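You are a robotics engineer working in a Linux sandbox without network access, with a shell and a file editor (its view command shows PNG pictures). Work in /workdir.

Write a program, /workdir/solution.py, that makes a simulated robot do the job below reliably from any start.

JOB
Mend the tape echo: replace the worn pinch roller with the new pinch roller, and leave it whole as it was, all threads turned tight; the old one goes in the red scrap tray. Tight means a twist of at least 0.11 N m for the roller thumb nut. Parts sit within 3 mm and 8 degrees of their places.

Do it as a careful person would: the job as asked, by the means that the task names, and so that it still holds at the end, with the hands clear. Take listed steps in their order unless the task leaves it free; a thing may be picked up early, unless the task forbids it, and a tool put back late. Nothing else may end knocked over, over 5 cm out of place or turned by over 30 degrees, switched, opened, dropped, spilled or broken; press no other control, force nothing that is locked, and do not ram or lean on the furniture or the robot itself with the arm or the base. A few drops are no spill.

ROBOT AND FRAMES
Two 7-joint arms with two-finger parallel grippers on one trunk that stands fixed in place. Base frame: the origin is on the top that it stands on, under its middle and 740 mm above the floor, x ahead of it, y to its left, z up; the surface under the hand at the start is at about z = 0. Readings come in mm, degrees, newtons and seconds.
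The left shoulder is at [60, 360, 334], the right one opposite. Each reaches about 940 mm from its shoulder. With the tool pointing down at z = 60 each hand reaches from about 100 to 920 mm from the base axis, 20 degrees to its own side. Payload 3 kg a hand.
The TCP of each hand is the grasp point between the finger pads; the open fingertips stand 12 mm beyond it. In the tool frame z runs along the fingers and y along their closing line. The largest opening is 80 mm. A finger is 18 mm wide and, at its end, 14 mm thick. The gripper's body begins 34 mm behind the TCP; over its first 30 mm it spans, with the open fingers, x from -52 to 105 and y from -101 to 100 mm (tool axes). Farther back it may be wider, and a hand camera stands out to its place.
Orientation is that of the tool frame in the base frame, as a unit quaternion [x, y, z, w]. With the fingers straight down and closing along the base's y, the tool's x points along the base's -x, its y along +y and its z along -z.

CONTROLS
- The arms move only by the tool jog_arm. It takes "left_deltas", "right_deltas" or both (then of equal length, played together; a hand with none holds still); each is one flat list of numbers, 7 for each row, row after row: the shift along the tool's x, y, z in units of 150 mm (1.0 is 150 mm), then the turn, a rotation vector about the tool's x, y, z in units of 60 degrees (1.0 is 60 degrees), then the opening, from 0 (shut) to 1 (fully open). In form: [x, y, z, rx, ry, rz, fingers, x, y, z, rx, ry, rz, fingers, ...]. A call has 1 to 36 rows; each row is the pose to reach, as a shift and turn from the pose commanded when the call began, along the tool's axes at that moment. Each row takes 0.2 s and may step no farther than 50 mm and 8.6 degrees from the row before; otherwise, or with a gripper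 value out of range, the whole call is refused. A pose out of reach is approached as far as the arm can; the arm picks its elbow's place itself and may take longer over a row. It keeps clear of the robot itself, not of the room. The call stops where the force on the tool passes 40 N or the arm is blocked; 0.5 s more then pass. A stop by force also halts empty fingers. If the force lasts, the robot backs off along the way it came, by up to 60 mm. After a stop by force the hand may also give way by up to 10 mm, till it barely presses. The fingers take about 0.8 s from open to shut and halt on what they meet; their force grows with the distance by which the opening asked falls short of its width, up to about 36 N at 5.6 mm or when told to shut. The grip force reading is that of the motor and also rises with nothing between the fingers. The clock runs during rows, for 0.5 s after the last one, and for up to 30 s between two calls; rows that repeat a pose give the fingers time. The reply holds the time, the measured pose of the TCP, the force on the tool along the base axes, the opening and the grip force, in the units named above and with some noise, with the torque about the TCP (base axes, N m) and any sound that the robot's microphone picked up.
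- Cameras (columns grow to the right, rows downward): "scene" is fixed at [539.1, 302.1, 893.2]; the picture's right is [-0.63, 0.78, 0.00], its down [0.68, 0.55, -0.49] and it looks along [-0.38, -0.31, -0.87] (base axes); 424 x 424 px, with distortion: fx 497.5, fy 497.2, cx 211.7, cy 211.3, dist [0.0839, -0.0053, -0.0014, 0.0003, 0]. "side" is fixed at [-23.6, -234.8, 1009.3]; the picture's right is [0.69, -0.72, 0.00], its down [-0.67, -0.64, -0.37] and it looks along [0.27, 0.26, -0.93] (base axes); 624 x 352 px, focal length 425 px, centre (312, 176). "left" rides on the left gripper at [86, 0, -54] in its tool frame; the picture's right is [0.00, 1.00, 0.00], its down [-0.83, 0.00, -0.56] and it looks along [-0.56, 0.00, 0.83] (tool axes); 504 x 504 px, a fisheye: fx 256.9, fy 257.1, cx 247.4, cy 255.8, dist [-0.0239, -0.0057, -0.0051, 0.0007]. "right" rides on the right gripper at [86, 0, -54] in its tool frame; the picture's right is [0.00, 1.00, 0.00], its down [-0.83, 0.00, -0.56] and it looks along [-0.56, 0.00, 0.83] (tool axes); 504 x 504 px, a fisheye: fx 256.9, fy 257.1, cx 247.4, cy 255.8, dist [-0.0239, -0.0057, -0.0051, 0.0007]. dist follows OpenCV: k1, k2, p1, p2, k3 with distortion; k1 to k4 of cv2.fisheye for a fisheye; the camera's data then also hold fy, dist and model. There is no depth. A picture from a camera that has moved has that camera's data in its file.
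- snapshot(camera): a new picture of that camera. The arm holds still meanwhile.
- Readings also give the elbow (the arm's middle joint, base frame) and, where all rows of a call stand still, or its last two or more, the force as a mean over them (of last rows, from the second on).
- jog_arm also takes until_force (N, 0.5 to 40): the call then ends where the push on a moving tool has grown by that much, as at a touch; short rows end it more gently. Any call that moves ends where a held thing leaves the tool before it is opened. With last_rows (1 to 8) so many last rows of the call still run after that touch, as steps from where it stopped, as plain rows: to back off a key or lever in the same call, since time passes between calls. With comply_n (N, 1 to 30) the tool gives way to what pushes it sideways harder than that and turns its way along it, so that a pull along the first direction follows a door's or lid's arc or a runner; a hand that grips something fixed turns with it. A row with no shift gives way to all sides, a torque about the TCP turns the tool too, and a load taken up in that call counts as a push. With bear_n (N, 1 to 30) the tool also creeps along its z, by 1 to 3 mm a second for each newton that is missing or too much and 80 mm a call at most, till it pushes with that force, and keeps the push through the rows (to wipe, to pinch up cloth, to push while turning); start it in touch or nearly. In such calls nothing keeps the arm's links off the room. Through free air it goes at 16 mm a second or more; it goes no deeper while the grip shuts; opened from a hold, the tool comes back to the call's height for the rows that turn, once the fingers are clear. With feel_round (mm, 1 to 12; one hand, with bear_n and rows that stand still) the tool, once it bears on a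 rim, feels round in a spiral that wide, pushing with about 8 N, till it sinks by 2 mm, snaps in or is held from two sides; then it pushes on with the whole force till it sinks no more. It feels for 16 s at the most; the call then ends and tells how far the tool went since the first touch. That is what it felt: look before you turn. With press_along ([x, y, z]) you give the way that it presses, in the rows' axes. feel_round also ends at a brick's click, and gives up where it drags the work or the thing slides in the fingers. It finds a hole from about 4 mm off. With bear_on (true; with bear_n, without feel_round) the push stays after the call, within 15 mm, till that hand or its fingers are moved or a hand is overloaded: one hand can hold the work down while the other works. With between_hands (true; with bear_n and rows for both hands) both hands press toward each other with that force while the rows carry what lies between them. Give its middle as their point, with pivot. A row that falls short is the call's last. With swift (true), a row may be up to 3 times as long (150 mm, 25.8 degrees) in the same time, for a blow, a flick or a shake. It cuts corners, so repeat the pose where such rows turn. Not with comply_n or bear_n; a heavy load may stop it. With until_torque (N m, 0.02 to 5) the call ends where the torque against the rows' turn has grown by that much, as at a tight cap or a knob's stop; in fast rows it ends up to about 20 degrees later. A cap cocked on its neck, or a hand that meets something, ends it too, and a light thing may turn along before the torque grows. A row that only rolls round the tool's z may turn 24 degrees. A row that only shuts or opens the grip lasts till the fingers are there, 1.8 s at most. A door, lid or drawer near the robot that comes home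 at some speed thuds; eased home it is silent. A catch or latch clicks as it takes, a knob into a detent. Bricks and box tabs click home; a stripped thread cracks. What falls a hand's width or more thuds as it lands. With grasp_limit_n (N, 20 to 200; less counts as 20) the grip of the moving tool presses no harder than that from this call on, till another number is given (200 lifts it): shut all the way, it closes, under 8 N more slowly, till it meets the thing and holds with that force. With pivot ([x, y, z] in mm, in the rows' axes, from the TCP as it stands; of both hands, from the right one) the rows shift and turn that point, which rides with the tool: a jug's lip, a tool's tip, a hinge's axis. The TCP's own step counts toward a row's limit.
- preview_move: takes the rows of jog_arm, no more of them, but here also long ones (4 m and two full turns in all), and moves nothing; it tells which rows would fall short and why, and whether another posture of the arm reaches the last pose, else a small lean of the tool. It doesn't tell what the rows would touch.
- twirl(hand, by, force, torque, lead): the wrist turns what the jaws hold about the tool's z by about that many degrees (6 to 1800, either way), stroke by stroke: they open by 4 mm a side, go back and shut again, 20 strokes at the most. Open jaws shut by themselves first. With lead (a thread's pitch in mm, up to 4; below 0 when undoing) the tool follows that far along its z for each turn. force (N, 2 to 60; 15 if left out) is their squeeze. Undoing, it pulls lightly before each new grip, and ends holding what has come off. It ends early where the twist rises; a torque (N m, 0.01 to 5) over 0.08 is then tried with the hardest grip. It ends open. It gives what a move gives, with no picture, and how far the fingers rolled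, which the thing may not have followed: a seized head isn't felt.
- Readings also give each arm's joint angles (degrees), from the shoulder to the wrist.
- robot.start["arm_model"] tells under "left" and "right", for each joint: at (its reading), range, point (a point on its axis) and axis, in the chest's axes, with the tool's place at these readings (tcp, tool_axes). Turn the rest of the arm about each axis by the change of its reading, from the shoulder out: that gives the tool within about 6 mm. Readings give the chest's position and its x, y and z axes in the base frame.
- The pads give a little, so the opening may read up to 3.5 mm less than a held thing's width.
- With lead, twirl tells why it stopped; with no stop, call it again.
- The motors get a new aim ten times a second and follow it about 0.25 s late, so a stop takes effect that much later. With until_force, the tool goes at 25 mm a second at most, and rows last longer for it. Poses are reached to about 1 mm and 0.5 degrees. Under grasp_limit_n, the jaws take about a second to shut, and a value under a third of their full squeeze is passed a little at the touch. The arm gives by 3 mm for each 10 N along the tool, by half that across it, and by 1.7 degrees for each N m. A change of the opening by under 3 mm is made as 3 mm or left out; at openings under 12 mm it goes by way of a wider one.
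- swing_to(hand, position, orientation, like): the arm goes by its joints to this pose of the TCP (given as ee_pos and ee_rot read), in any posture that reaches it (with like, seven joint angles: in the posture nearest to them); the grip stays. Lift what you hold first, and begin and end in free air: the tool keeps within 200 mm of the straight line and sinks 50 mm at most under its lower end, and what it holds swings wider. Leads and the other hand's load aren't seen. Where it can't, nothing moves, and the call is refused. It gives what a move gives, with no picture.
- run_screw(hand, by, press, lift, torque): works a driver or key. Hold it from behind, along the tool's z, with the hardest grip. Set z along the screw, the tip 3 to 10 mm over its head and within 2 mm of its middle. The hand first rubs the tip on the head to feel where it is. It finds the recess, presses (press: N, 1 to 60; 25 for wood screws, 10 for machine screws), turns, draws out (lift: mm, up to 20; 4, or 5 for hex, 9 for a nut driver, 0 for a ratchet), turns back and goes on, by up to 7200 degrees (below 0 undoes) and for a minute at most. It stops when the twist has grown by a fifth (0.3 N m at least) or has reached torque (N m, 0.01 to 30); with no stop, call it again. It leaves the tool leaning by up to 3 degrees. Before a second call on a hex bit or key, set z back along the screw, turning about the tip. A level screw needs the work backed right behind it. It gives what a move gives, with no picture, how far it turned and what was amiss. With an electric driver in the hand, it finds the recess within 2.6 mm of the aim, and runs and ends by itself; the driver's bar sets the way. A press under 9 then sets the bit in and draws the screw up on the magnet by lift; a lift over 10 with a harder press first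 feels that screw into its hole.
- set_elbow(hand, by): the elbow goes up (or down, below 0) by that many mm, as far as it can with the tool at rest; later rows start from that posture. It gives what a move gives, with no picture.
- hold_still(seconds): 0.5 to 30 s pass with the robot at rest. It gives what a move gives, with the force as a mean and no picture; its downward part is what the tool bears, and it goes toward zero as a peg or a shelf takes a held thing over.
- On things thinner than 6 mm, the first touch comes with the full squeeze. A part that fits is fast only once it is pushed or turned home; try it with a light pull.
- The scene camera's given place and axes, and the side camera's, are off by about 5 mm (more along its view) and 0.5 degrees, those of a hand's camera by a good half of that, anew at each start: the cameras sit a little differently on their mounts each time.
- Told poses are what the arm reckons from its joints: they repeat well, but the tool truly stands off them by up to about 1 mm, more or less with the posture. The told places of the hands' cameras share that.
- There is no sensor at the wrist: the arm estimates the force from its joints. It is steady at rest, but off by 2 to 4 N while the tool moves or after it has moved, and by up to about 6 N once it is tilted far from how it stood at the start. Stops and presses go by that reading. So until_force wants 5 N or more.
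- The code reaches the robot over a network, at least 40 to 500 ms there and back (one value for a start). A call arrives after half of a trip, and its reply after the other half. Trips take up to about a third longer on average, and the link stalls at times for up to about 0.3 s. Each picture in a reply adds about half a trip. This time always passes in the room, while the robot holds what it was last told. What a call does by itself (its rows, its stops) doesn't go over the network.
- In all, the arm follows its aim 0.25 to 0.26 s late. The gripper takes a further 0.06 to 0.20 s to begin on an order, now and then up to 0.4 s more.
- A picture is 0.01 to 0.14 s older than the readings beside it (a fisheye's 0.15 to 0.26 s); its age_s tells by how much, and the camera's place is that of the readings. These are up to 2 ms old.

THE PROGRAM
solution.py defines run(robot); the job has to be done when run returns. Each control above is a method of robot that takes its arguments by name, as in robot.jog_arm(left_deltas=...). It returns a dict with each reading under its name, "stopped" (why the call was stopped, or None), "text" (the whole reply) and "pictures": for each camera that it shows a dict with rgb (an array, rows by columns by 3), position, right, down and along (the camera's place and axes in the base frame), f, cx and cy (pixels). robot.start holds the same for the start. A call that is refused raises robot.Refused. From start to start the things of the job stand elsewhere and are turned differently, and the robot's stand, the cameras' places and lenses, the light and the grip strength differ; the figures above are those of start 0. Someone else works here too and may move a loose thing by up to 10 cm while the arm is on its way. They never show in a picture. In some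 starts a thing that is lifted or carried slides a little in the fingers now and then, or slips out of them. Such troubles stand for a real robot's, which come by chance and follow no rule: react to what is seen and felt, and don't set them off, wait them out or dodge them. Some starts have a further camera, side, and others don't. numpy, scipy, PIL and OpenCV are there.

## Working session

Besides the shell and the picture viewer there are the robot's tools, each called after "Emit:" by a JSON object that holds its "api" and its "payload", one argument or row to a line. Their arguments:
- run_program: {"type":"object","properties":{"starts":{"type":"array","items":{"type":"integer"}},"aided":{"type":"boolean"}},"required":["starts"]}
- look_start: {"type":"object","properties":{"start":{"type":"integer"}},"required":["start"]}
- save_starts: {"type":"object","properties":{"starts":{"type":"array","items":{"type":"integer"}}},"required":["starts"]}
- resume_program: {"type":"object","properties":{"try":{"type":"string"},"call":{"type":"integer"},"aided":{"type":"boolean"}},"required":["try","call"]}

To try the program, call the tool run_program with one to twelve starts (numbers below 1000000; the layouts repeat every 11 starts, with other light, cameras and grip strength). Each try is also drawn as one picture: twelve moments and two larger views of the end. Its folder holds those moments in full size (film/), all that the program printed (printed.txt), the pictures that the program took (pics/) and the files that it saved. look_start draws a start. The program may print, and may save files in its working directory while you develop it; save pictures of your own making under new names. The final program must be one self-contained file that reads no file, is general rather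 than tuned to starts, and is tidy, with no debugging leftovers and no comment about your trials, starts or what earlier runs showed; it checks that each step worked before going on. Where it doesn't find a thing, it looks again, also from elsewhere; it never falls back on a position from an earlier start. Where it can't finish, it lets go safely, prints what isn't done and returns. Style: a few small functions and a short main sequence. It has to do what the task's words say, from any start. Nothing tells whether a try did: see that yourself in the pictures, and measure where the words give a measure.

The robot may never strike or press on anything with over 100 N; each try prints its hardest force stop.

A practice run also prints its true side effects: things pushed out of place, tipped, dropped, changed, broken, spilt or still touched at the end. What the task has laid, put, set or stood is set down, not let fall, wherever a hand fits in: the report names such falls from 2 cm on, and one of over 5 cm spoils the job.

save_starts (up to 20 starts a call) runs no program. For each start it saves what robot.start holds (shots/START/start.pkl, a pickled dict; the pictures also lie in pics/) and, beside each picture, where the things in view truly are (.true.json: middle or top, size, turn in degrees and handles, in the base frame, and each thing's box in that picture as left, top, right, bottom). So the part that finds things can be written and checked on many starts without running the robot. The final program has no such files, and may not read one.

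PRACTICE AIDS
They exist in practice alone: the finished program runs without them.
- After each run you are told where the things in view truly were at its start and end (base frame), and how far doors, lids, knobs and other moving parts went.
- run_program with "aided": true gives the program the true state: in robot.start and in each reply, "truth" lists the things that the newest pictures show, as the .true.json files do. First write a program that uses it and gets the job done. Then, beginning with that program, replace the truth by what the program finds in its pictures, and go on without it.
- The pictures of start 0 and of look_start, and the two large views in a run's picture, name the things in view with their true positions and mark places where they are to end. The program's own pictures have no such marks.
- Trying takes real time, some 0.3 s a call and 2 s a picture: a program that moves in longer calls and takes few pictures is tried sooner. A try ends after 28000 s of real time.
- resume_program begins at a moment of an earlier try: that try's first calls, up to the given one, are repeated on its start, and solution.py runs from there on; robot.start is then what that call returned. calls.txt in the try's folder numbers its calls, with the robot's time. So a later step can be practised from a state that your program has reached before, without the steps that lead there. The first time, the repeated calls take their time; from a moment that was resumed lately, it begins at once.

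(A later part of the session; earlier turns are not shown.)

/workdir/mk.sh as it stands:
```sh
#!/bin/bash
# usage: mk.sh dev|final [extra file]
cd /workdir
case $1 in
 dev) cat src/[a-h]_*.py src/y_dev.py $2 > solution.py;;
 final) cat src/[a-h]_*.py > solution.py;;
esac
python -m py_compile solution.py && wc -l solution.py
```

```bash
cd /workdir && cat src/e_*.py src/f_*.py
```

```text
# ---------------------------------------------------------------- what is known of the table

class Bench:
    def __init__(self, robot):
        self.robot, self.arms = robot, [Arm(robot, "left"), Arm(robot, "right")]
        self.places, self.misses = {}, []
        self.fixtures = [(TRUNK, np.zeros(6))] + [(ARM_BASE, np.r_[arm.shoulder[:2], 0, 0, 0, 0]) for arm in self.arms]

    def gaps(self, points, but):
        """For each box near the points: the height of its top, and how far beside it each point lies."""
        low, high = points.reshape(-1, 3).min(axis=0), points.reshape(-1, 3).max(axis=0)
        for thing, place in [*self.places.items(), (KNOBS, self.places[MACHINE]), *self.fixtures]:
            if thing not in but and apart(place, np.clip(place[:3], low, high)) < thing.size + 30:
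                local = (points - place[:3]) @ attitude(beside(place, 0, 0, 0)).as_matrix()
                foot = place[2] + thing.size / 3 * (leaning(place) > 8)
                for x0, x1, y0, y1, top in thing.boxes:
                    yield foot + top, apart(local, np.clip(local[..., :2], (x0, y0), (x1, y1)))

    def clearance(self, points, but=(), floor=0):
        """How far each point is from all that stands higher than the floor."""
        room = np.full(points.shape[:-1], 999.0)
        for top, gap in self.gaps(points, but):
            if top > floor + 1:
                room = np.minimum(room, np.hypot(gap, np.maximum(0, points[..., 2] - top)))
        return room

    def heights(self, points, but, margin=0, limit=99):
        """How high the things stand within a margin round each point."""
        heights = np.zeros(points.shape[:-1])
        for top, gap in self.gaps(points, but):
            if top < limit:
                heights[(gap <= margin) & (heights < top)] = top
        return heights

    def seat(self, part):
        return beside(self.places[MACHINE], 6 if part is HOOD else 0, 0, part.seat)

    def on_cover(self, part):
        return beside(self.places[MACHINE], 83, ON_COVER[part], COVER)

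    def on_spindle(self, place):
        return apart(place, self.places[MACHINE]) < 14 and place[2] > DECK - 5

    def make_way_for(self, arm):
        for other in self.arms:
            if other is not arm:
                other.rest()


def hand_points(poses, opening, held=None):
    """For each pose, points on the fingers, the body, its two attachments, the wrist and the load."""
    pad = opening / 2
    load = [] if held is None else [held.width / 2] if held.round else [20, 40, 60]
    points = np.vstack([
        lattice([-9, -3, 3, 9], np.outer([-1, 1], pad + np.array([1, 7, 14])).ravel(), [11]),
        lattice([-9, 9], [-pad - 14, pad + 14], [0]),
        lattice([-10, 10], [-pad - 21, pad + 21], [-15]), lattice([-11, 11], [-pad - 28, pad + 28], [-25]),
        lattice([-22, 22], np.linspace(-101, 101, 13), [-34, -50, -70, -110]),
        lattice([-52], [-16, 0, 16], [-42, -54, -66, -80]), lattice([-37], [-16, 16], [-42]),
        lattice([50, 70, 88, 105], [-14, 14], [-49, -64, -78]),
        *[circle(radius, 16) + z * UP for radius, z in [(48, -110), (62, -170), (62, -240)]],
        *[circle(radius, 16) + held.grip * UP for radius in load]])
    return points @ tool_axes(poses).as_matrix().transpose(0, 2, 1) + poses[:, None, :3]


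def way_between(bench, arm, start, goal, held=None):
    """Poses from over the start to over the goal: high when empty, low with a load."""
    poses = arm.across(start, goal)
    points = hand_points(poses, arm.opening, held)
    needed = poses[:, 2] + (bench.heights(points, [held], PLAY, limit=300) + PLAY - points[..., 2]).max(axis=1)
    poses[:, 2] = np.maximum(maximum_filter1d(needed, 3), held.grip + 24 if held else np.maximum(poses[:, 2], TRAVEL))
    poses[0, 2] = max(poses[0, 2], start[2])
    return list(poses)


def travel(bench, arm, goal, held=None):
    """Go over everything in the way, to stand over the goal."""
    bench.make_way_for(arm)
    way = way_between(bench, arm, arm.pose, goal, held)
    return arm.follow(way[:1], step=15) and arm.follow(way[1:])


# ---------------------------------------------------------------- finding things

def views_over_table(bench):
    left, right = bench.arms
    for arm, x, y in (left, 390, 300), (left, 390, 0), (right, 390, -300), (right, 260, -60), (right, 460, -520), (left, 280, 130):
        bench.make_way_for(arm)
        if arm.follow([raised(arm.pose, max(arm.pose[2], 400)), np.array([x, y, 400, 0, -20])], step=40):
            yield arm.look()


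def views_round(bench, place):
    """Views of a place from as many sides as the arms can reach, and then of the whole table."""
    for arm in sorted(bench.arms, key=lambda arm: arm.resting):
        frame = np.array([*place[:3], arm.bearing(place), 0, 0])
        bench.make_way_for(arm)
        for x, y in (60, 70), (60, -70), (150, 0), (-60, 0):
            pose = np.array([*beside(frame, x, y, 200)[:4], -20])
            if arm.can_follow(way_between(bench, arm, arm.pose, pose)) and travel(bench, arm, pose):
                yield arm.look()
    yield from views_over_table(bench)


def recognise(thing, views, further, best_guess):
    """Take further views until the best guess is convincing; with more views, a weaker one will do."""
    while True:
        if len(views) > 2:
            score, place = best_guess()
            if score > max((0.82 if thing.width else 0.68) - 0.04 * len(views), 0.42):
                return place
        views.append(next(further, None))
        if views[-1] is None:
            raise Trouble(f"the {thing.name} is nowhere to be seen")


def dropped(bench, thing, places):
    """The heights at which the places would come to rest on what is under them. Things roll in below the knobs."""
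    points = (thing.sketch[::4, 0] - thing.height / 2 * UP) @ attitude(places).as_matrix().transpose(0, 2, 1)
    under = bench.heights(places[:, None, :3] + points, [thing, KNOBS], limit=SPINDLE_TOP)
    return (under - points[..., 2]).max(axis=1) - thing.height / 2


def all_over(step, z, yaws):
    return lattice(range(40, 700, step), range(-700, 700, step), [z], yaws, [0], [0])


def strewn(bench, thing, about, reach, leans, count):
    """Random places round about, where the thing would rest leaning by one of the angles."""
    chance = np.random.default_rng(0)
    places = about * [1, 1, 0, 1, 0, 0] + chance.normal(size=(count, 6)) * [reach, reach, 0, 10 if thing is MACHINE else 90, 0, 0]
    axes = np.radians(places[:, 3] + 90 * chance.integers(4, size=count))
    places[:, 4:] = chance.choice(leans, (count, 1)) * np.c_[np.cos(axes), np.sin(axes)]
    places[:, 2] = in_batches(partial(dropped, bench, thing), places) if thing.width else 0
    return places


def doubts(bench, part, places):
    """What speaks against each place of a part. A disc sits squarely on the spindle, though it may
    be caught part of the way down, and much looks like the nut."""
    middles, leaflet, off = middle(part, places), bench.places[LEAFLET], apart(places, bench.places[MACHINE])
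    x, y, _ = attitude(leaflet).inv().apply(middles - leaflet[:3]).T
    printed = (x > 0) & (abs(y) < 215)
    far = np.clip(apart(places, bench.places[part]) - 100, 0, 200) / 1500
    afloat, caught = places[:, 2] - dropped(bench, part, places), part.round & (off < 3) & (places[:, 2] < SPINDLE_TOP)
    unsupported = np.maximum(0, np.where(caught, -afloat, abs(afloat) - 3)) / 40
    missed = sum(cost * (apart(places, pose) < 12) for cost, pose in bench.misses)
    mistaken = 0.12 * (part is NUT) * (1 + (off < 14))
    askew = (off < 14) * ((leaning(places) > 8) + np.maximum(0, off - 1.5) / 14)
    taken = sum(np.linalg.norm(middles - middle(other, at), axis=1) < 9
                for other, at in bench.places.items() if other.round and other is not part)
    return printed + far + unsupported + missed + mistaken + part.round * (askew + taken)


def best_guess(bench, views, thing):
    """The likeliest place round the last known one, or after many views anywhere;
    then the way of lying there that suits all views best."""
    about, reach, doubt = bench.places[thing], 30 * len(views), partial(doubts, bench, thing)
    if not thing.width:
        return match(views, thing, strewn(bench, thing, about, reach, [0], 30000), [4, 4, 0, 2, 0, 0])
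    leans, free = [0, 15, 30, 60, 90] if thing.round else [0, 15, 90, 150], [2, 2, 2, 4, 5, 5]
    seeds = strewn(bench, thing, about, reach, [0, 0, *leans], 60000)
    _, near = match(views, thing, np.vstack([seeds, all_over(5, 0, [0])]) if len(views) > 6 else seeds, free, doubt)
    level = [2, 2, 2 * (thing.round and bench.on_spindle(near)), 4, 0, 0]
    guesses = [match(views, thing, strewn(bench, thing, near, 8, [lean], 3000), free if lean else level, doubt, len(views))
               for lean in leans]
    _, place = max(guesses, key=lambda guess: guess[0] - 0.06 * (leaning(guess[1]) > 0))
    return match(views, thing, place[None], np.zeros(6), doubt)


def search(bench, lost):
    """Look from several sides for a thing that has gone astray, maybe along with the machine under it."""
    views, further = [], views_round(bench, bench.places[lost])
    for thing in [MACHINE, lost] if bench.heights(bench.places[lost][None, :3], [lost])[0] >= DECK else [lost]:
        place, yaw = recognise(thing, views, further, lambda: best_guess(bench, views, thing)), bench.places[thing][3]
        bench.places[thing] = np.r_[place[:3], yaw + wrapped(place[3] - yaw, 180), place[4:]]


def find(bench, arm, thing):
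    """See where exactly a thing is, from where the hand stands; search if it isn't there.
    The farther from its known place it seems to be, the more convincing the sight must be."""
    known, span = bench.places[thing], range(-12, 13, 2)
    turn, lean = 0 if thing.round else 1.5, 3 if leaning(known) else 0
    seeds = known + lattice(span, span, [0], turn * np.arange(-4, 5, 2) if turn else [0], [0], [0])
    score, place = match([arm.look()], thing, seeds, [1.5, 1.5, 0, turn, lean, lean])
    if score > max(0.42, 0.34 + apart(place, known) / 50):
        bench.places[thing] = place
    else:
        search(bench, thing)
    return bench.places[thing]


def covered(views, points):
    return ~np.any([view.shows_table(points) for view in views], axis=0)


def clutter(bench, views):
    """Places on a grid where the table is covered, though no known thing stands there."""
    grid = lattice(np.arange(-10, 740, 10), np.arange(-800, 790, 10), [0]).reshape(75, -1, 3)
    unknown = blur(np.float32(covered(views, grid) & (bench.clearance(grid) > 30)), 1)
    return [np.r_[point, 0, 0, 0] for point in grid[1::3, 1::3][unknown[1::3, 1::3] > 0.3]]


def survey(bench):
    """Find all that matters from high above. The hood shows where the machine is.
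    Unlike the core of a roll of tape, the new roller has bare table round it."""
    for arm in bench.arms:
        arm.rest()
        arm.calibrate()
    from_rest, further = [arm.look() for arm in bench.arms], views_over_table(bench)
    near = [next(further) for _ in range(3)]

    def locate(thing, views, seeds, doubt=lambda places: 0):
        bench.places[thing] = recognise(thing, views, further, lambda: match(views, thing, seeds, [4, 4, 0, 3, 0, 0], doubt))

    def enclosed(places):
        return 0.4 * covered(near, places[:, None, :3] + circle(25, 12)).mean(axis=1)

    locate(HOOD, near, all_over(12, DECK, range(-90, 90, 15)))
    locate(MACHINE, near, np.array([beside(bench.places[HOOD] + [0, 0, 0, turn, 0, 0], -6, 0, 0) for turn in (0, 180)]))
    locate(TRAY, near, all_over(12, 0, range(0, 90, 15)))
    locate(LEAFLET, near, all_over(12, 0, range(-90, 91, 6)))
    locate(NEW, near + from_rest, all_over(5, 0, [0]), enclosed)
    bench.places.update({part: bench.seat(part) for part in (HOOD, NUT, WASHER, WORN)})
    bench.fixtures += [(CLUTTER, place) for place in clutter(bench, near)]
```

```bash
cd /workdir && cat src/g_*.py src/h_*.py
```

```text
# ---------------------------------------------------------------- choosing a hand and its way

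Leg = namedtuple("Leg", "cost arm take give goal")
YAWS, PITCHES, TOO_AWKWARD = np.arange(-300, 301, 4.0), (-55, -45, -30, -15, 0, 15, 30), 7


def axis_in_hand(place, poses):
    return tool_axes(poses).inv().apply(attitude(place).apply(UP))


def overturned(part, place):
    return part is HOOD and leaning(place) > 120


def grips(part, place, yaws, pitch):
    """The poses that hold a part; slanting fingers stay a little higher, and short of its middle.
    The hood is held by its knob, or by an upright wall if it lies on that."""
    x, y, z = attitude(place).as_matrix().T
    offset = z * (part.grip - part.height / 2)
    if part.round:
        offset = abs(offset) * UP
    elif overturned(part, place):
        offset = (36 * x if abs(x[2]) < abs(y[2]) else 44 * y) - 30 * z
    cos, sin = np.cos(np.radians(pitch)), abs(np.sin(np.radians(pitch)))
    poses = lattice(*(middle(part, place) + offset + (12 * (cos - 1) + 10 * sin) * UP)[:, None], yaws, [pitch])
    poses[:, :2] -= tool_axes(poses).apply(UP)[:, :2] * max(0, abs(pitch) / 2 - 19)
    return poses


def cramped(bench, part, place, poses):
    """How badly the hand fits at each pose. A finger may stand on what is well below the part's top."""
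    points, ledge = hand_points(poses, part.width + PLAY), min(part.height - 6, 10)
    room, higher_up = (bench.clearance(points, [part], place[2] + z).min(axis=1) for z in (0, ledge))
    return excess((20 - room) / 17) + 0.5 * (room < 1.5) + 3.5 * np.clip(1 - higher_up / 3, 0, 1)


def holding_poses(bench, arm, part, place, yaws, pitch, loose=False):
    """The poses that hold the part at a place, and how awkward each is. In a tight spot they may be off centre."""
    poses = grips(part, place, yaws, pitch)
    costs = cramped(bench, part, place, poses)
    if loose and costs.min() > 1.5:
        heading = Rotation.from_rotvec(yaws[:, None] * UP, degrees=True)
        for shifted in [poses + np.pad(heading.apply(shift), ((0, 0), (0, 2))) for shift in lattice([-5, 0, 5], [-3, 0, 3], [0])]:
            cost = cramped(bench, part, place, shifted) + 0.3
            poses, costs = np.where((cost < costs)[:, None], shifted, poses), np.minimum(cost, costs)
    tried = sum((apart(place, pose) < 12) & (abs(wrapped(yaws - pose[3], 180)) < 15) for _, pose in bench.misses)
    return poses, costs + arm.strain(poses) + abs(pitch) / 70 + 1.5 * tried


def legs(bench, arm, part, place, goal):
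    """Ways for a hand to bring the part to the goal. One that leans is swung as upright as may be;
    a disc on its rim may also be carried by its faces, but isn't left so on the dark cover."""
    tipped, plumb = leaning(place) > 8, bench.on_spindle(place) or bench.on_spindle(goal)
    pitches = [0] if plumb and not tipped else PITCHES
    keep_turn = part is HOOD and not tipped
    turn = wrapped(goal[3] - place[3]) if keep_turn else 0
    turning = abs(YAWS[:, None] - YAWS) / (0.01 if keep_turn else 500)
    ends = [(holding_poses(bench, arm, part, place, YAWS, pitch, loose=part.round and not (plumb or tipped)),
             holding_poses(bench, arm, part, goal, YAWS + turn, pitch)) for pitch in pitches]
    for i, j in np.ndindex(len(ends), len(ends)) if tipped else zip(range(len(ends)), range(len(ends))):
        (takes, taking), (gives, giving) = ends[i][0], ends[j][1]
        in_hand = axis_in_hand(place, takes)
        lean = np.degrees(np.arccos(np.clip(tool_axes(gives[0]).apply(in_hand)[:, 2], -1, 1)))
        rim_in_way, skew = overturned(part, place) * (in_hand[:, 2] < 0.65), in_hand[:, 1] ** 2
        skew = np.minimum(11 * skew, 6.6 - 5 * skew) if part.round else 100 * skew
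        taking = taking + skew + 9 * rim_in_way + abs(YAWS - arm.pose[3]) / 3000
        unrighted = np.interp(lean, [0, 30, 60, 90, 110, 180], [0, 0.3, 2, 2, 3, 9]) + 3 * (lean > 56) * (goal[2] == COVER)
        costs = (taking + unrighted)[:, None] + giving + turning
        for some in np.array_split(np.arange(len(YAWS)), 50):
            t, g = some[costs[some].min(axis=1).argmin()], some[costs[:, some].min(axis=0).argmin()]
            for t, g in {(t, costs[t].argmin()), (costs[:, g].argmin(), g)}:
                yield Leg(costs[t, g], arm, takes[t], gives[g], goal)


def hanging(part, place, take, give):
    """How far under the TCP the part reaches, once it is swung from one pose of the hand to the other."""
    points = attitude(place).apply(part.sketch[:, 0] - part.height / 2 * UP) + middle(part, place) - take[:3]
    return -(tool_axes(give) * tool_axes(take).inv()).apply(points)[:, 2].min()


def settled(part, place, leg):
    """How the part will come to rest after a leg: on its foot or on its side."""
    axis = tool_axes(leg.give).apply(axis_in_hand(place, leg.take))
    if axis[2] > 0.55:
        return leg.goal
    lean = 90 * np.cross(UP, axis)[:2] / np.hypot(*axis[:2])
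    return np.array([*leg.goal[:2], leg.goal[2] + (part.width - part.height) / 2, 0, *lean])


def bare_spots(bench, part, detour=0):
    """Bare spots of the table near the part but away from the other work, with a cost each."""
    place, spots = bench.places[part], lattice(range(100, 640, 15), range(-700, 700, 15), [0])
    crowding = sum(excess((150 - apart(spots, bench.places[other])) / 30) for other in {NEW, TRAY} - {part})
    crowding += sum(excess((260 - apart(spots, arm.shoulder)) / 70) for arm in bench.arms)
    costs = apart(spots, place) / 300 + crowding + excess((200 - spots[:, 0]) / 100) + 99 * (bench.clearance(spots, [part]) < 80)
    for _ in range(8):
        best = costs.argmin()
        yield costs[best] + detour, np.r_[spots[best], place[3], 0, 0]
        costs[apart(spots, spots[best]) < 60] = 99


def goals_for(bench, part, aim):
    """Where the part may go next, with a cost each. The cover also serves to right a part, or to grip it afresh."""
    place = bench.places[part]
    if part is HOOD:
        if aim == "aside" or place[2] > 2 or leaning(place) > 8:
            return bare_spots(bench, HOOD)
        return [(0, bench.seat(HOOD)), *bare_spots(bench, HOOD, detour=4)]
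    cover = bench.on_cover(part)
    if leaning(place) > 56:
        return [(0, cover), *bare_spots(bench, part, detour=0.5)]
    if aim == "aside" or leaning(place) > 8 or aim == "seat" and bench.on_spindle(place):
        return [(0, cover)]
    goal = bench.seat(part) if aim == "seat" else raised(bench.places[TRAY], TRAY_FLOOR)
    if apart(place, cover) < 15:
        return [(0, goal)]
    return [(0, goal), (0.5 + min(leg.cost for arm in bench.arms for leg in legs(bench, arm, part, cover, goal)), cover)]


def first_followable(bench, part, choices):
    """The first leg that its arm can really follow. An end that proves out of reach isn't tried again."""
    barred = set()
    for leg in choices:
        arm, taking, giving = leg.arm, (leg.arm, *leg.take), (leg.arm, *leg.give)
        if taking not in barred and giving not in barred:
            bench.make_way_for(arm)
            arm.opening = part.width + PLAY
            there = [*way_between(bench, arm, arm.pose, leg.take), leg.take]
            if arm.can_follow([*there, *way_between(bench, arm, leg.take, leg.give, part), leg.give]):
                return leg
            barred.add(giving if arm.can_follow(there) else taking)
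    return None


def next_leg(bench, part, aim):
    """An easy leg toward the aim from where the arms stand, or else the easiest one from their rest."""
    place = bench.places[part]
    choices = sorted((leg._replace(cost=leg.cost + cost + 0.2 * arm.resting) for cost, goal in goals_for(bench, part, aim)
                      for arm in bench.arms for leg in legs(bench, arm, part, place, goal)), key=lambda leg: leg.cost)
    for limit in min(choices[0].cost + 1, TOO_AWKWARD), TOO_AWKWARD:
        leg = first_followable(bench, part, [leg for leg in choices if leg.cost < limit])
        if leg:
            return leg
        for arm in bench.arms:
            arm.rest()
    raise Trouble(f"no hand can move the {part.name}")


def arrived(bench, part, aim):
    place = bench.places[part]
    if part is HOOD and aim == "aside":
        goal, near = raised(place, 0), 1
    elif aim == "tray":
        goal, near = raised(bench.places[TRAY], TRAY_FLOOR), 35
    else:
        goal, near = (bench.seat(part), 6) if aim == "seat" else (bench.on_cover(part), 15)
    return apart(place, goal) < near and abs(place[2] - goal[2]) < 2 and leaning(place) < 8


# ---------------------------------------------------------------- handling the parts

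def above(pose, part):
    """The pose drawn back along the fingers till they are clear of the part."""
    along = tool_axes(pose).apply(UP)
    return pose + np.r_[along / along[2] * (part.height - part.grip + 28), 0, 0]


def touch_down(arm):
    """If anything is in the fingers, lower it onto whatever is below."""
    loaded = arm.opening == 0 and arm.read("opening") > 0.7 and arm.read("finger_force") > 10
    if loaded:
        arm.lower(raised(arm.pose, 10), step=1.5, force=6)
    return loaded


def let_go(arm, part):
    arm.grip(part.width + PLAY)
    arm.follow([above(arm.pose, part)], step=10)
    arm.lift_elbow()


def reach(bench, arm, part, pose):
    """Stand just over the pose of a grip."""
    over = above(pose, part)
    near = apart(arm.pose, over) < 12 and np.abs(arm.pose - over)[3:].max() < 3
    return (near or travel(bench, arm, over)) and arm.lower(over)


def take(bench, part, leg):
    """Look closely and grip the part; False if the grip has to be planned anew."""
    arm, expected = leg.arm, bench.places[part]
    arm.by_faces = abs(axis_in_hand(expected, leg.take)[1]) > 0.64
    if reach(bench, arm, part, leg.take):
        place = find(bench, arm, part)
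        if np.abs(place - expected)[:3].max() > 7:
            return False
        planned, seen = (grips(part, at, leg.take[3:4], leg.take[4])[0] for at in (expected, place))
        pose = leg.take + seen - planned
        highest = pose[2] + part.height - part.grip + 9 + part.width / 2 * np.sin(np.radians(leaning(place)))
        if reach(bench, arm, part, pose) and (arm.lower(pose) or arm.pose[2] < highest):
            arm.grip(0)
    if arm.holds(part):
        bench.misses = []
        return True
    bench.misses.append((0.05 if arm.opening else 0.15, np.r_[bench.places[part][:3], leg.take[3]]))
    let_go(arm, part)
    search(bench, part)
    return False


def aimed(bench, arm, part, leg):
    """Look at what the part is to go into or onto, and move the pose of giving it along with that."""
    if leg.goal[2] not in (part.seat, TRAY_FLOOR):
        return leg.give
    base = TRAY if leg.goal[2] == TRAY_FLOOR else MACHINE
    before, after = bench.places[base], find(bench, arm, base)
    x, y, _ = attitude(before).inv().apply(leg.give[:3] - before[:3])
    return np.r_[beside(after, x, y, leg.give[2])[:3], leg.give[3] + wrapped(after[3] - before[3], 90), leg.give[4]]


def set_down(arm, part, pose):
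    """Lower the part till it rests on something; True if that is at about the height of the pose."""
    rests = not arm.lower(raised(pose, pose[2] - 9), step=1.5, force=6)
    return rests and arm.holds(part) and arm.pose[2] < pose[2] + 9


def slide_on(arm, part, pose):
    """Lower the part to its seat, or the nut to its thread 6 mm over that; if it stops short, feel for the bore."""
    set_down(arm, part, pose)
    if arm.holds(part) and arm.pose[2] > pose[2] + (7 if part is NUT else 3):
        arm.call("jog_arm", **arm.rows([arm.pose] * 8), bear_n=6, feel_round=4)
    return arm.holds(part) and arm.pose[2] < pose[2] + 7 and apart(arm.pose, pose) < 7


def snap_on(arm, part, pose):
    """Slide the hood over its plate and push on its roof till it clicks: open fingers cannot pull it off again."""
    def snapped():
        return arm.heard.rfind("snap") > arm.heard.rfind("pop")

    arm.heard = ""
    if not slide_on(arm, part, pose):
        return False
    arm.grip(part.width + PLAY)
    arm.follow([raised(pose, arm.pose[2])])
    for force in 20, 31:
        if not snapped():
            arm.follow([raised(arm.pose, arm.pose[2] - 15)], step=0.7, until_force=force)
    return snapped()


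def unscrew(arm):
    if not any("come off" in arm.call("twirl", hand=arm.side, by=-1800, lead=-LEAD, force=30) for _ in range(6)):
        raise Trouble("the thumb nut does not come off")


def screw_tight(arm):
    """Run the nut down its whole thread, and try that it takes the torque without turning on.
    Between the turns the hand rises again, so that the fingertips stay off the washer."""
    rolled = []

    def tighten(by):
        stopped = arm.call("twirl", hand=arm.side, by=by, lead=LEAD, force=20, torque=TIGHT)
        rolled.append(abs(arm.reply["fingers rolled"]))
        arm.grip(NUT.width + PLAY)
        arm.follow([raised(arm.pose, max(arm.pose[2], NUT.seat + NUT.grip + 3))])
        return "twist" in stopped

    return (any(tighten(1800) for _ in range(4)) and sum(rolled) > 4 * 360
            and any(tighten(40) and rolled[-1] < 4 for _ in range(4)))


def put(bench, part, leg):
    """Carry the held part to the leg's goal and fit it there; False if that fails."""
    arm = leg.arm
    if not (travel(bench, arm, leg.give, part) and arm.holds(part)):
        return False
    pose = aimed(bench, arm, part, leg)
    fit = set_down if not bench.on_spindle(leg.goal) else snap_on if part is HOOD else slide_on
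    if not (travel(bench, arm, pose, part) and fit(arm, part, pose)):
        return False
    if part is NUT and fit is slide_on:
        if arm.pose[2] < pose[2] + 2:
            bench.places[NUT][4] = 180
            return False
        return screw_tight(arm)
    return True


def deliver(bench, part, leg):
    """Put the gripped part at the leg's goal, or failing that back, and see where it has got to."""
    arm, taken, place = leg.arm, leg.arm.pose, bench.places[part]
    if part is NUT and bench.on_spindle(place):
        unscrew(arm)
    give = raised(leg.give, leg.goal[2] + hanging(part, place, taken, leg.give))
    done = put(bench, part, leg._replace(give=give))
    back = not done and arm.holds(part) and travel(bench, arm, taken, part) and set_down(arm, part, taken)
    if not (done or back):
        touch_down(arm)
    if not back:
        bench.places[part] = np.r_[arm.pose[:2], settled(part, place, leg)[2:]]
    let_go(arm, part)
    if (done or back) and (part.round or leaning(place) < 8):
        find(bench, arm, part)
    else:
        search(bench, part)
    return done


def bring(bench, part, aim):
    """Move a part until it has been put at its aim and is seen there, wherever it gets to meanwhile."""
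    for _ in range(24):
        leg = next_leg(bench, part, aim)
        if take(bench, part, leg) and deliver(bench, part, leg) and arrived(bench, part, aim):
            return
    raise Trouble(f"the {part.name} does not get to its place")


def clear_hands(bench):
    """Set down whatever is still held, and go to rest."""
    for arm in bench.arms:
        with suppress(bench.robot.Refused):
            if touch_down(arm):
                arm.grip(arm.read("opening") + PLAY)
            arm.rest()


def run(robot):
    bench = Bench(robot)
    steps = [("hood off", HOOD, "aside"), ("thumb nut off", NUT, "aside"), ("washer off", WASHER, "aside"),
             ("worn roller into the tray", WORN, "tray"), ("new roller on", NEW, "seat"),
             ("washer on", WASHER, "seat"), ("thumb nut on and tight", NUT, "seat"), ("hood on", HOOD, "seat")]
    try:
        survey(bench)
        while steps:
            bring(bench, *steps[0][1:])
            steps.pop(0)
    except (Trouble, robot.Refused) as why:
        print(f"Stopped: {why}. Not done: {', '.join(step[0] for step in steps)}.")
    clear_hands(bench)
```

```bash
cd /workdir && cat src/y_dev.py tmp/res_gen.py; ls runs/046_start153; tail -30 runs/046_start153/log.txt
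```

```text
# ================================================================ dev harness
import time as _time, pickle as _pk, sys as _sys, traceback as _tb
np.set_printoptions(precision=1, suppress=True, linewidth=250)
_NAMES = {'green roller hood': 'hood', 'roller thumb nut': 'thumb nut', 'white roller washer': 'washer', 'worn pinch roller': 'worn roller', 'new pinch roller': 'new roller', 'red scrap tray inside': 'tray', 'tape echo': 'echo', 'tape echo leaflet': 'leaflet'}
def log(*a):
    with open('log.txt', 'a') as f: print(*a, file=f)
class _Spy:
    def __init__(s, robot):
        s._r, s.start, s.Refused, s.n, s.truth, s.seen = robot, robot.start, robot.Refused, 0, {}, {}
        s._note(robot.start)
    def _note(s, r):
        s.seen = {_NAMES.get(t['name'], t['name']): t for t in r.get('truth') or []}
        for k, t in s.seen.items():
            o = s.truth.get(k)
            if o != t: log('      T', k, t.get('centre', t.get('top')), 'yaw', t.get('yaw'), 'tilt', t.get('tilt'), t.get('foot_top_z'))
            s.truth[k] = t
    def __getattr__(s, name):
        def call(**kw):
            who = [f.name for f in _tb.extract_stack()[:-1] if f.name not in ('<lambda>', '<module>', 'call', 'run', '_run', '_run_code', '_run_module_as_main', 'follow', 'bring', '<genexpr>', '<listcomp>', 'look', 'recognise', 'locate')][-4:]
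            try: r = getattr(s._r, name)(**kw)
            except s.Refused as e:
                log('REFUSED', name, e); raise
            s.n += 1
            args = {k: (len(v) // 7 if k.endswith('deltas') else v) for k, v in kw.items()}
            if name == 'snapshot':
                p = dict(r['pictures'][kw['camera']]); p['png'] = cv2.imencode('.png', p.pop('rgb'))[1]
                side = kw['camera']
                _pk.dump(dict(pic=p, truth=r.get('truth'), who=who, side=side, last=s.__dict__.get('last_' + side), note=s.__dict__.get('note')), open('p%03d.pkl' % s.n, 'wb'))
                log(s.n, 'snap', side, '>'.join(who), s.__dict__.get('note', ''))
            elif name == 'preview_move':
                log(s.n, 'preview', args, r['text'][:420].replace('\n', ' | ') if 'short' in r['text'] else 'ok')
            else:
                side = kw.get('hand') or ('left' if 'left_deltas' in kw else 'right')
                R = Rotation.from_quat(r[side + '_ee_rot']).as_matrix()
                s.__dict__['last_' + side] = {k[len(side) + 1:]: v for k, v in r.items() if k.startswith(side)}
                extra = {k: v for k, v in r.items() if 'rolled' in k or 'first touch' in k or 'heard' in k or 'sound' in k}
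                log(s.n, 't%.0f' % r['time'], '>'.join(who), name[:5], side[0], {k: v for k, v in args.items() if k != 'hand'}, np.array(r[side + '_ee_pos']), 'y%.1f p%.1f' % (np.degrees(np.arctan2(-R[0, 1], R[1, 1])), -np.degrees(np.arcsin(R[2, 0]))),
                    'op', r[side + '_opening'], 'g', r[side + '_finger_force'], 'F', r[side + '_wrist_force'], 'q', np.round(r[side + '_joint angles']).astype(int), extra or '', (r['stopped'] or '')[:140])
            if 'truth' in r: s._note(r)
            return r
        return call
def _err(rb, thing, p):
    t = rb.truth.get({'tape echo': 'echo'}.get(thing.name, thing.name))
    if t is None: return ''
    if thing is TRAY: return 'err %s' % (np.r_[p[:2] - t['top'][:2], wrapped(p[3] - t['yaw'], 90)],)
    q = np.r_[t['centre'], t['yaw'] + 90, 0, 0].astype(float)
    if thing is MACHINE: q = beside(q, -22, -65, 0)
    elif thing is LEAFLET: q = beside(q, -96, 0, 0)
    else: q[2] -= thing.height / 2
    e = (p - q)[:4]; e[3] = 0 if thing.round else wrapped(e[3])
    return 'err %s tilt %s%s' % (e, t['tilt'], '  <<<<' if np.abs(e[:3]).max() > 4 else '')
_match = match
def match(views, thing, seeds, *more):
    t = _time.process_time(); s, p = _match(views, thing, seeds, *more)
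    log('      M', thing.name, len(views), 'views', len(seeds), 'score %.2f' % s, p, _err(_RB[0], thing, p) if _RB else '', '%.1fs' % (_time.process_time() - t))
    return s, p
_next_leg = next_leg
def next_leg(bench, part, aim):
    t = _time.process_time(); leg = _next_leg(bench, part, aim)
    log('   LEG', part.name, aim, leg.arm.side, 'cost %.2f' % leg.cost, leg.take, leg.give, leg.goal, '%.1fs' % (_time.process_time() - t))
    return leg
_find, _search = find, search
def find(bench, arm, thing):
    bench.robot.note = ('find', thing.name, bench.places[thing].copy(), bench.places[MACHINE].copy())
    return _find(bench, arm, thing)
def search(bench, thing):
    bench.robot.note = ('search', thing.name, bench.places[thing].copy(), bench.places[MACHINE].copy(), {t.name: p.copy() for t, p in bench.places.items()})
    log('   SEARCH', thing.name, bench.places[thing])
    return _search(bench, thing)
_RB = []
_run = run
def run(robot):
    _RB.append(_Spy(robot))
    try: _run(_RB[0])
    except Exception:
        log(_tb.format_exc()); raise

def run(robot):
    robot = _Spy(robot); _RB.append(robot)
    bench = Bench(robot)
    for arm in bench.arms:
        arm.rest(); arm.grip(80); arm.calibrate()
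    more = views_over_table(bench); views = [next(more) for _ in range(3)]
    T = robot.truth
    def at(n): return np.r_[T[n]['centre'], T[n]['yaw'] + 90, 0, 0].astype(float)
    P = bench.places
    P[MACHINE] = beside(at('echo'), -22, -65, 0)
    P[TRAY] = np.r_[T['tray']['top'][:2], 0, T['tray']['yaw'] + 90, 0, 0]
    P[LEAFLET] = beside(at('leaflet'), -96, 0, 0)
    for th in HOOD, NEW, WORN, NUT, WASHER:
        P[th] = at(th.name) - [0, 0, th.height / 2, 0, 0, 0] if th.name in T else bench.seat(th)
    bench.fixtures += [(CLUTTER, place) for place in clutter(bench, views)]
    log({k.name: v for k, v in P.items()})
    try:
        for part, aim in STEPS:
            if part is STEPS[0][0]: search(bench, part)
            bring(bench, part, aim)
    except Trouble as why: print(why)
    except Exception: log(_tb.format_exc()); raise
    clear_hands(bench)
calls.txt
film
film.png
log.txt
p004.pkl
p008.pkl
p012.pkl
p014.pkl
p018.pkl
p022.pkl
p026.pkl
p030.pkl
p035.pkl
p045.pkl
p049.pkl
p053.pkl
p058.pkl
p068.pkl
p072.pkl
p076.pkl
p081.pkl
p091.pkl
p095.pkl
p099.pkl
p104.pkl
p113.pkl
p117.pkl
p121.pkl
p126.pkl
p136.pkl
p140.pkl
p144.pkl
pics
printed.txt
solution.py
      M worn roller 1 views 169 score 0.87 [283.6 -62.7  62.   -1.2   0.    0. ] err [-1.4 -0.7  0.   0. ] tilt 0 0.1s
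127 t616 take>reach>lower jog_a r {'right_deltas': 1, 'until_force': 12} [283.3 -62.6 106.3] y152.0 p-0.0 op 51.0 g 0.1 F [0.0, 2.6, 1.4] q [-41  24  83 157 -52  30 -62]  
128 t618 take>lower jog_a r {'right_deltas': 13, 'until_force': 12} [283.8 -62.6  91.9] y152.0 p-0.0 op 51.0 g 0.1 F [-0.9, 1.2, 0.3] q [-34  23  75 157 -55  28 -60]  stopped in row 9 (right hand): the force on the tool changed by as much as was asked; the commanded pose now lies on the row's line, as far 
129 t620 take>lower jog_a r {'right_deltas': 7, 'until_force': 12} [283.9 -62.5  91.9] y152.0 p-0.0 op 51.0 g 0.3 F [-1.6, 0.0, 0.8] q [-34  23  75 157 -55  28 -61]  stopped in row 3 (right hand): the force on the tool changed by as much as was asked; the commanded pose now lies on the row's line, as far 
130 t621 take>let_go>grip jog_a r {'right_deltas': 2} [283.9 -62.5  91.9] y152.0 p-0.0 op 51.0 g 0.2 F [-1.7, 0.1, 0.1] q [-34  23  75 157 -55  28 -60]  
131 t622 take>let_go jog_a r {'right_deltas': 4} [284.2 -63.3 122.7] y152.0 p0.0 op 51.0 g 0.1 F [0.2, 2.1, -0.8] q [-49  25  92 158 -50  33 -64]  
132 t624 take>let_go>lift_elbow set_e r {'by': 300} [284.4 -63.2 121.6] y152.0 p-0.0 op 51.0 g 0.0 F [0.4, 1.8, 0.4] q [-55  11 102 160 -28  25 -80]  
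   SEARCH worn roller [283.6 -62.7  62.   -1.2   0.    0. ]
133 preview {'right_deltas': 16} ok
134 t625 search>search>views_round>travel jog_a r {'right_deltas': 2} [284.1 -63.1 144.9] y152.0 p0.0 op 51.0 g 0.1 F [-1.0, 2.0, -0.6] q [-65  18 112 160 -33  31 -76]  
135 t629 search>search>views_round>travel jog_a r {'right_deltas': 15} [262.9  27.9 200.6] y53.0 p-20.0 op 51.0 g 0.1 F [-1.4, 1.9, 0.6] q [-63  -6 124 133   8  64   2]  
136 snap right take>search>search>views_round ('search', 'worn roller', array([283.6, -62.7,  62. ,  -1.2,   0. ,   0. ]), array([ 287.1, -165.6,    0. ,   22. ,    0. ,    0. ]), {'tape echo': array([ 287.1, -165.6,    0. ,   22. ,    0. ,    0. ]), 'tray': array([199., 195.,   0., -13.,   0.,   0.]), 'leaflet': array([ 467.1, -187.4,    0. ,    2. ,    0. ,    0. ]), 'hood': array([ 355., -310.,    0.,   23.,    0.,    0.]), 'new roller': array([ 224., -381.,    0.,  110.,    0.,    0.]), 'worn roller': array([283.6, -62.7,  62. ,  -1.2,   0. ,   0. ]), 'thumb nut': array([ 360., -120.,   72.,   12.,    0.,    0.]), 'washer': array([337., -65.,  72.,  17.,   0.,   0.])})
137 preview {'right_deltas': 9} ok
138 t630 search>search>views_round>travel jog_a r {'right_deltas': 1} [263.3  27.6 200.6] y53.2 p-19.9 op 51.0 g 0.2 F [-0.9, 2.1, 0.6] q [-63  -6 124 133   8  64   2]  
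139 t633 search>search>views_round>travel jog_a r {'right_deltas': 8} [375.9 -56.9 200.4] y53.2 p-19.9 op 51.0 g 0.0 F [-2.0, 3.2, 1.6] q [-72  -7 117 133   3  63 -11]  
140 snap right take>search>search>views_round ('search', 'worn roller', array([283.6, -62.7,  62. ,  -1.2,   0. ,   0. ]), array([ 287.1, -165.6,    0. ,   22. ,    0. ,    0. ]), {'tape echo': array([ 287.1, -165.6,    0. ,   22. ,    0. ,    0. ]), 'tray': array([199., 195.,   0., -13.,   0.,   0.]), 'leaflet': array([ 467.1, -187.4,    0. ,    2. ,    0. ,    0. ]), 'hood': array([ 355., -310.,    0.,   23.,    0.,    0.]), 'new roller': array([ 224., -381.,    0.,  110.,    0.,    0.]), 'worn roller': array([283.6, -62.7,  62. ,  -1.2,   0. ,   0. ]), 'thumb nut': array([ 360., -120.,   72.,   12.,    0.,    0.]), 'washer': array([337., -65.,  72.,  17.,   0.,   0.])})
141 preview {'right_deltas': 7} ok
142 t634 search>search>views_round>travel jog_a r {'right_deltas': 1} [375.7 -56.7 200.5] y53.2 p-19.8 op 51.0 g 0.0 F [-2.1, 3.6, 1.6] q [-72  -6 117 133   3  63 -11]  
143 t636 search>search>views_round>travel jog_a r {'right_deltas': 6} [372.9  57.5 200.3] y53.2 p-20.3 op 51.0 g 0.0 F [-0.2, 0.8, 1.1] q [-78 -25 127 114  19  72 -14]  
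144 snap right take>search>search>views_round ('search', 'worn roller', array([283.6, -62.7,  62. ,  -1.2,   0. ,   0. ]), array([ 287.1, -165.6,    0. ,   22. ,    0. ,    0. ]), {'tape echo': array([ 287.1, -165.6,    0. ,   22. ,    0. ,    0. ]), 'tray': array([199., 195.,   0., -13.,   0.,   0.]), 'leaflet': array([ 467.1, -187.4,    0. ,    2. ,    0. ,    0. ]), 'hood': array([ 355., -310.,    0.,   23.,    0.,    0.]), 'new roller': array([ 224., -381.,    0.,  110.,    0.,    0.]), 'worn roller': array([283.6, -62.7,  62. ,  -1.2,   0. ,   0. ]), 'thumb nut': array([ 360., -120.,   72.,   12.,    0.,    0.]), 'washer': array([337., -65.,  72.,  17.,   0.,   0.])})
      M tape echo 3 views 30000 score 0.90 [ 287.2 -166.1    0.    21.7    0.     0. ] err [-1.8  0.4  0.  -0.3] tilt 0 4.1s
      M worn roller 3 views 60000 score 0.75 [283.3 -61.   60.9  55.6   0.1   2.8] err [-1.7  1.  -1.1  0. ] tilt 0 7.2s
      M worn roller 3 views 3000 score 0.67 [283.9 -61.2  62.  162.3   0.    0. ] err [-1.1  0.8  0.   0. ] tilt 0 0.7s
      M worn roller 3 views 3000 score 0.69 [283.6 -61.3  61.2 214.9  -0.9   1.7] err [-1.4  0.7 -0.8  0. ] tilt 0 0.7s
      M worn roller 3 views 3000 score 0.64 [284.3 -61.4  62.  -14.2  -4.3  -4.8] err [-0.7  0.6 -0.   0. ] tilt 0 0.7s
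      M worn roller 3 views 3000 score 0.43 [293.8 -53.7  76.4 -57.9  41.7 -58.5] err [ 8.8  8.3 14.4  0. ] tilt 0  <<<< 0.7s
      M worn roller 3 views 3000 score 0.45 [278.1 -51.6  70.5 -67.4 -87.6 -43.9] err [-6.9 10.4  8.5  0. ] tilt 0  <<<< 0.7s
      M worn roller 3 views 1 score 0.71 [283.9 -61.2  62.  162.3   0.    0. ] err [-1.1  0.8  0.   0. ] tilt 0 0.1s
145 t655 clear_hands>rest jog_a r {'right_deltas': 6} [373.4  56.7 340.6] y53.2 p-20.1 op 51.0 g 0.1 F [-0.8, 1.8, 0.8] q [-72 -14 120 105  10  88  -8]  
146 t660 clear_hands>rest swing r {'position': [340.0, -388.692, 620.0], 'orientation': [0, 1, 0, 0], 'like': [0, -42, 0, 112, 0, 110, 0]} [ 339.8 -388.5  619.7] y-0.1 p-0.1 op 51.0 g 0.2 F [-1.2, 0.2, -1.0] q [ -1 -41  -3 112  -2 109  -3]  
```

```bash
cd /workdir && cat tmp/res_gen.py > tmp/res_x.py; echo 'STEPS = [(WORN, "tray")]' >> tmp/res_x.py; ./mk.sh dev tmp/res_x.py; grep -n "range(24)\|range(5)" solution.py
```

```text
1037 solution.py
906:    for _ in range(24):
```

Emit:
{"api": "resume_program", "payload": {
  "try": "037_start153",
  "call": 89,
  "aided": true
}}

```text
start 153: the program ran to its end; ended at 460 s after 51 calls; force stops 1, the hardest at 40 N; side effects: none; picture: runs/047_start153/film.png
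truly, at the start (base frame, mm): tape echo middle [285.0, -98.0, 55.0], turned -68.0 degrees; new pinch roller middle [224.0, -381.0, 8.0], turned 20.0 degrees; green roller hood middle [294.0, -165.0, 101.0], turned -68.0 degrees; red scrap tray inside top [199.0, 195.0, 4.0], turned -103.0 degrees; tape echo leaflet middle [563.0, -184.0, 133.0], turned -88.0 degrees; enamel mug middle [350.0, -600.0, 40.0], turned -102.0 degrees; duct tape middle [520.0, -530.0, 24.0], turned -105.0 degrees; pen pot middle [510.0, 320.0, 49.0], turned -71.0 degrees
truly, at the end (base frame, mm): tape echo middle [285.0, -98.0, 55.0], turned -68.0 degrees; new pinch roller middle [224.0, -381.0, 8.0], turned 20.0 degrees; white roller washer middle [337.0, -65.0, 76.0], turned -73.0 degrees; roller thumb nut middle [360.0, -120.0, 78.0], turned -78.0 degrees; green roller hood middle [355.0, -310.0, 38.0], turned -67.0 degrees; worn pinch roller middle [200.0, 190.0, 12.0], turned -2.0 degrees; red scrap tray inside top [199.0, 195.0, 4.0], turned -103.0 degrees
```

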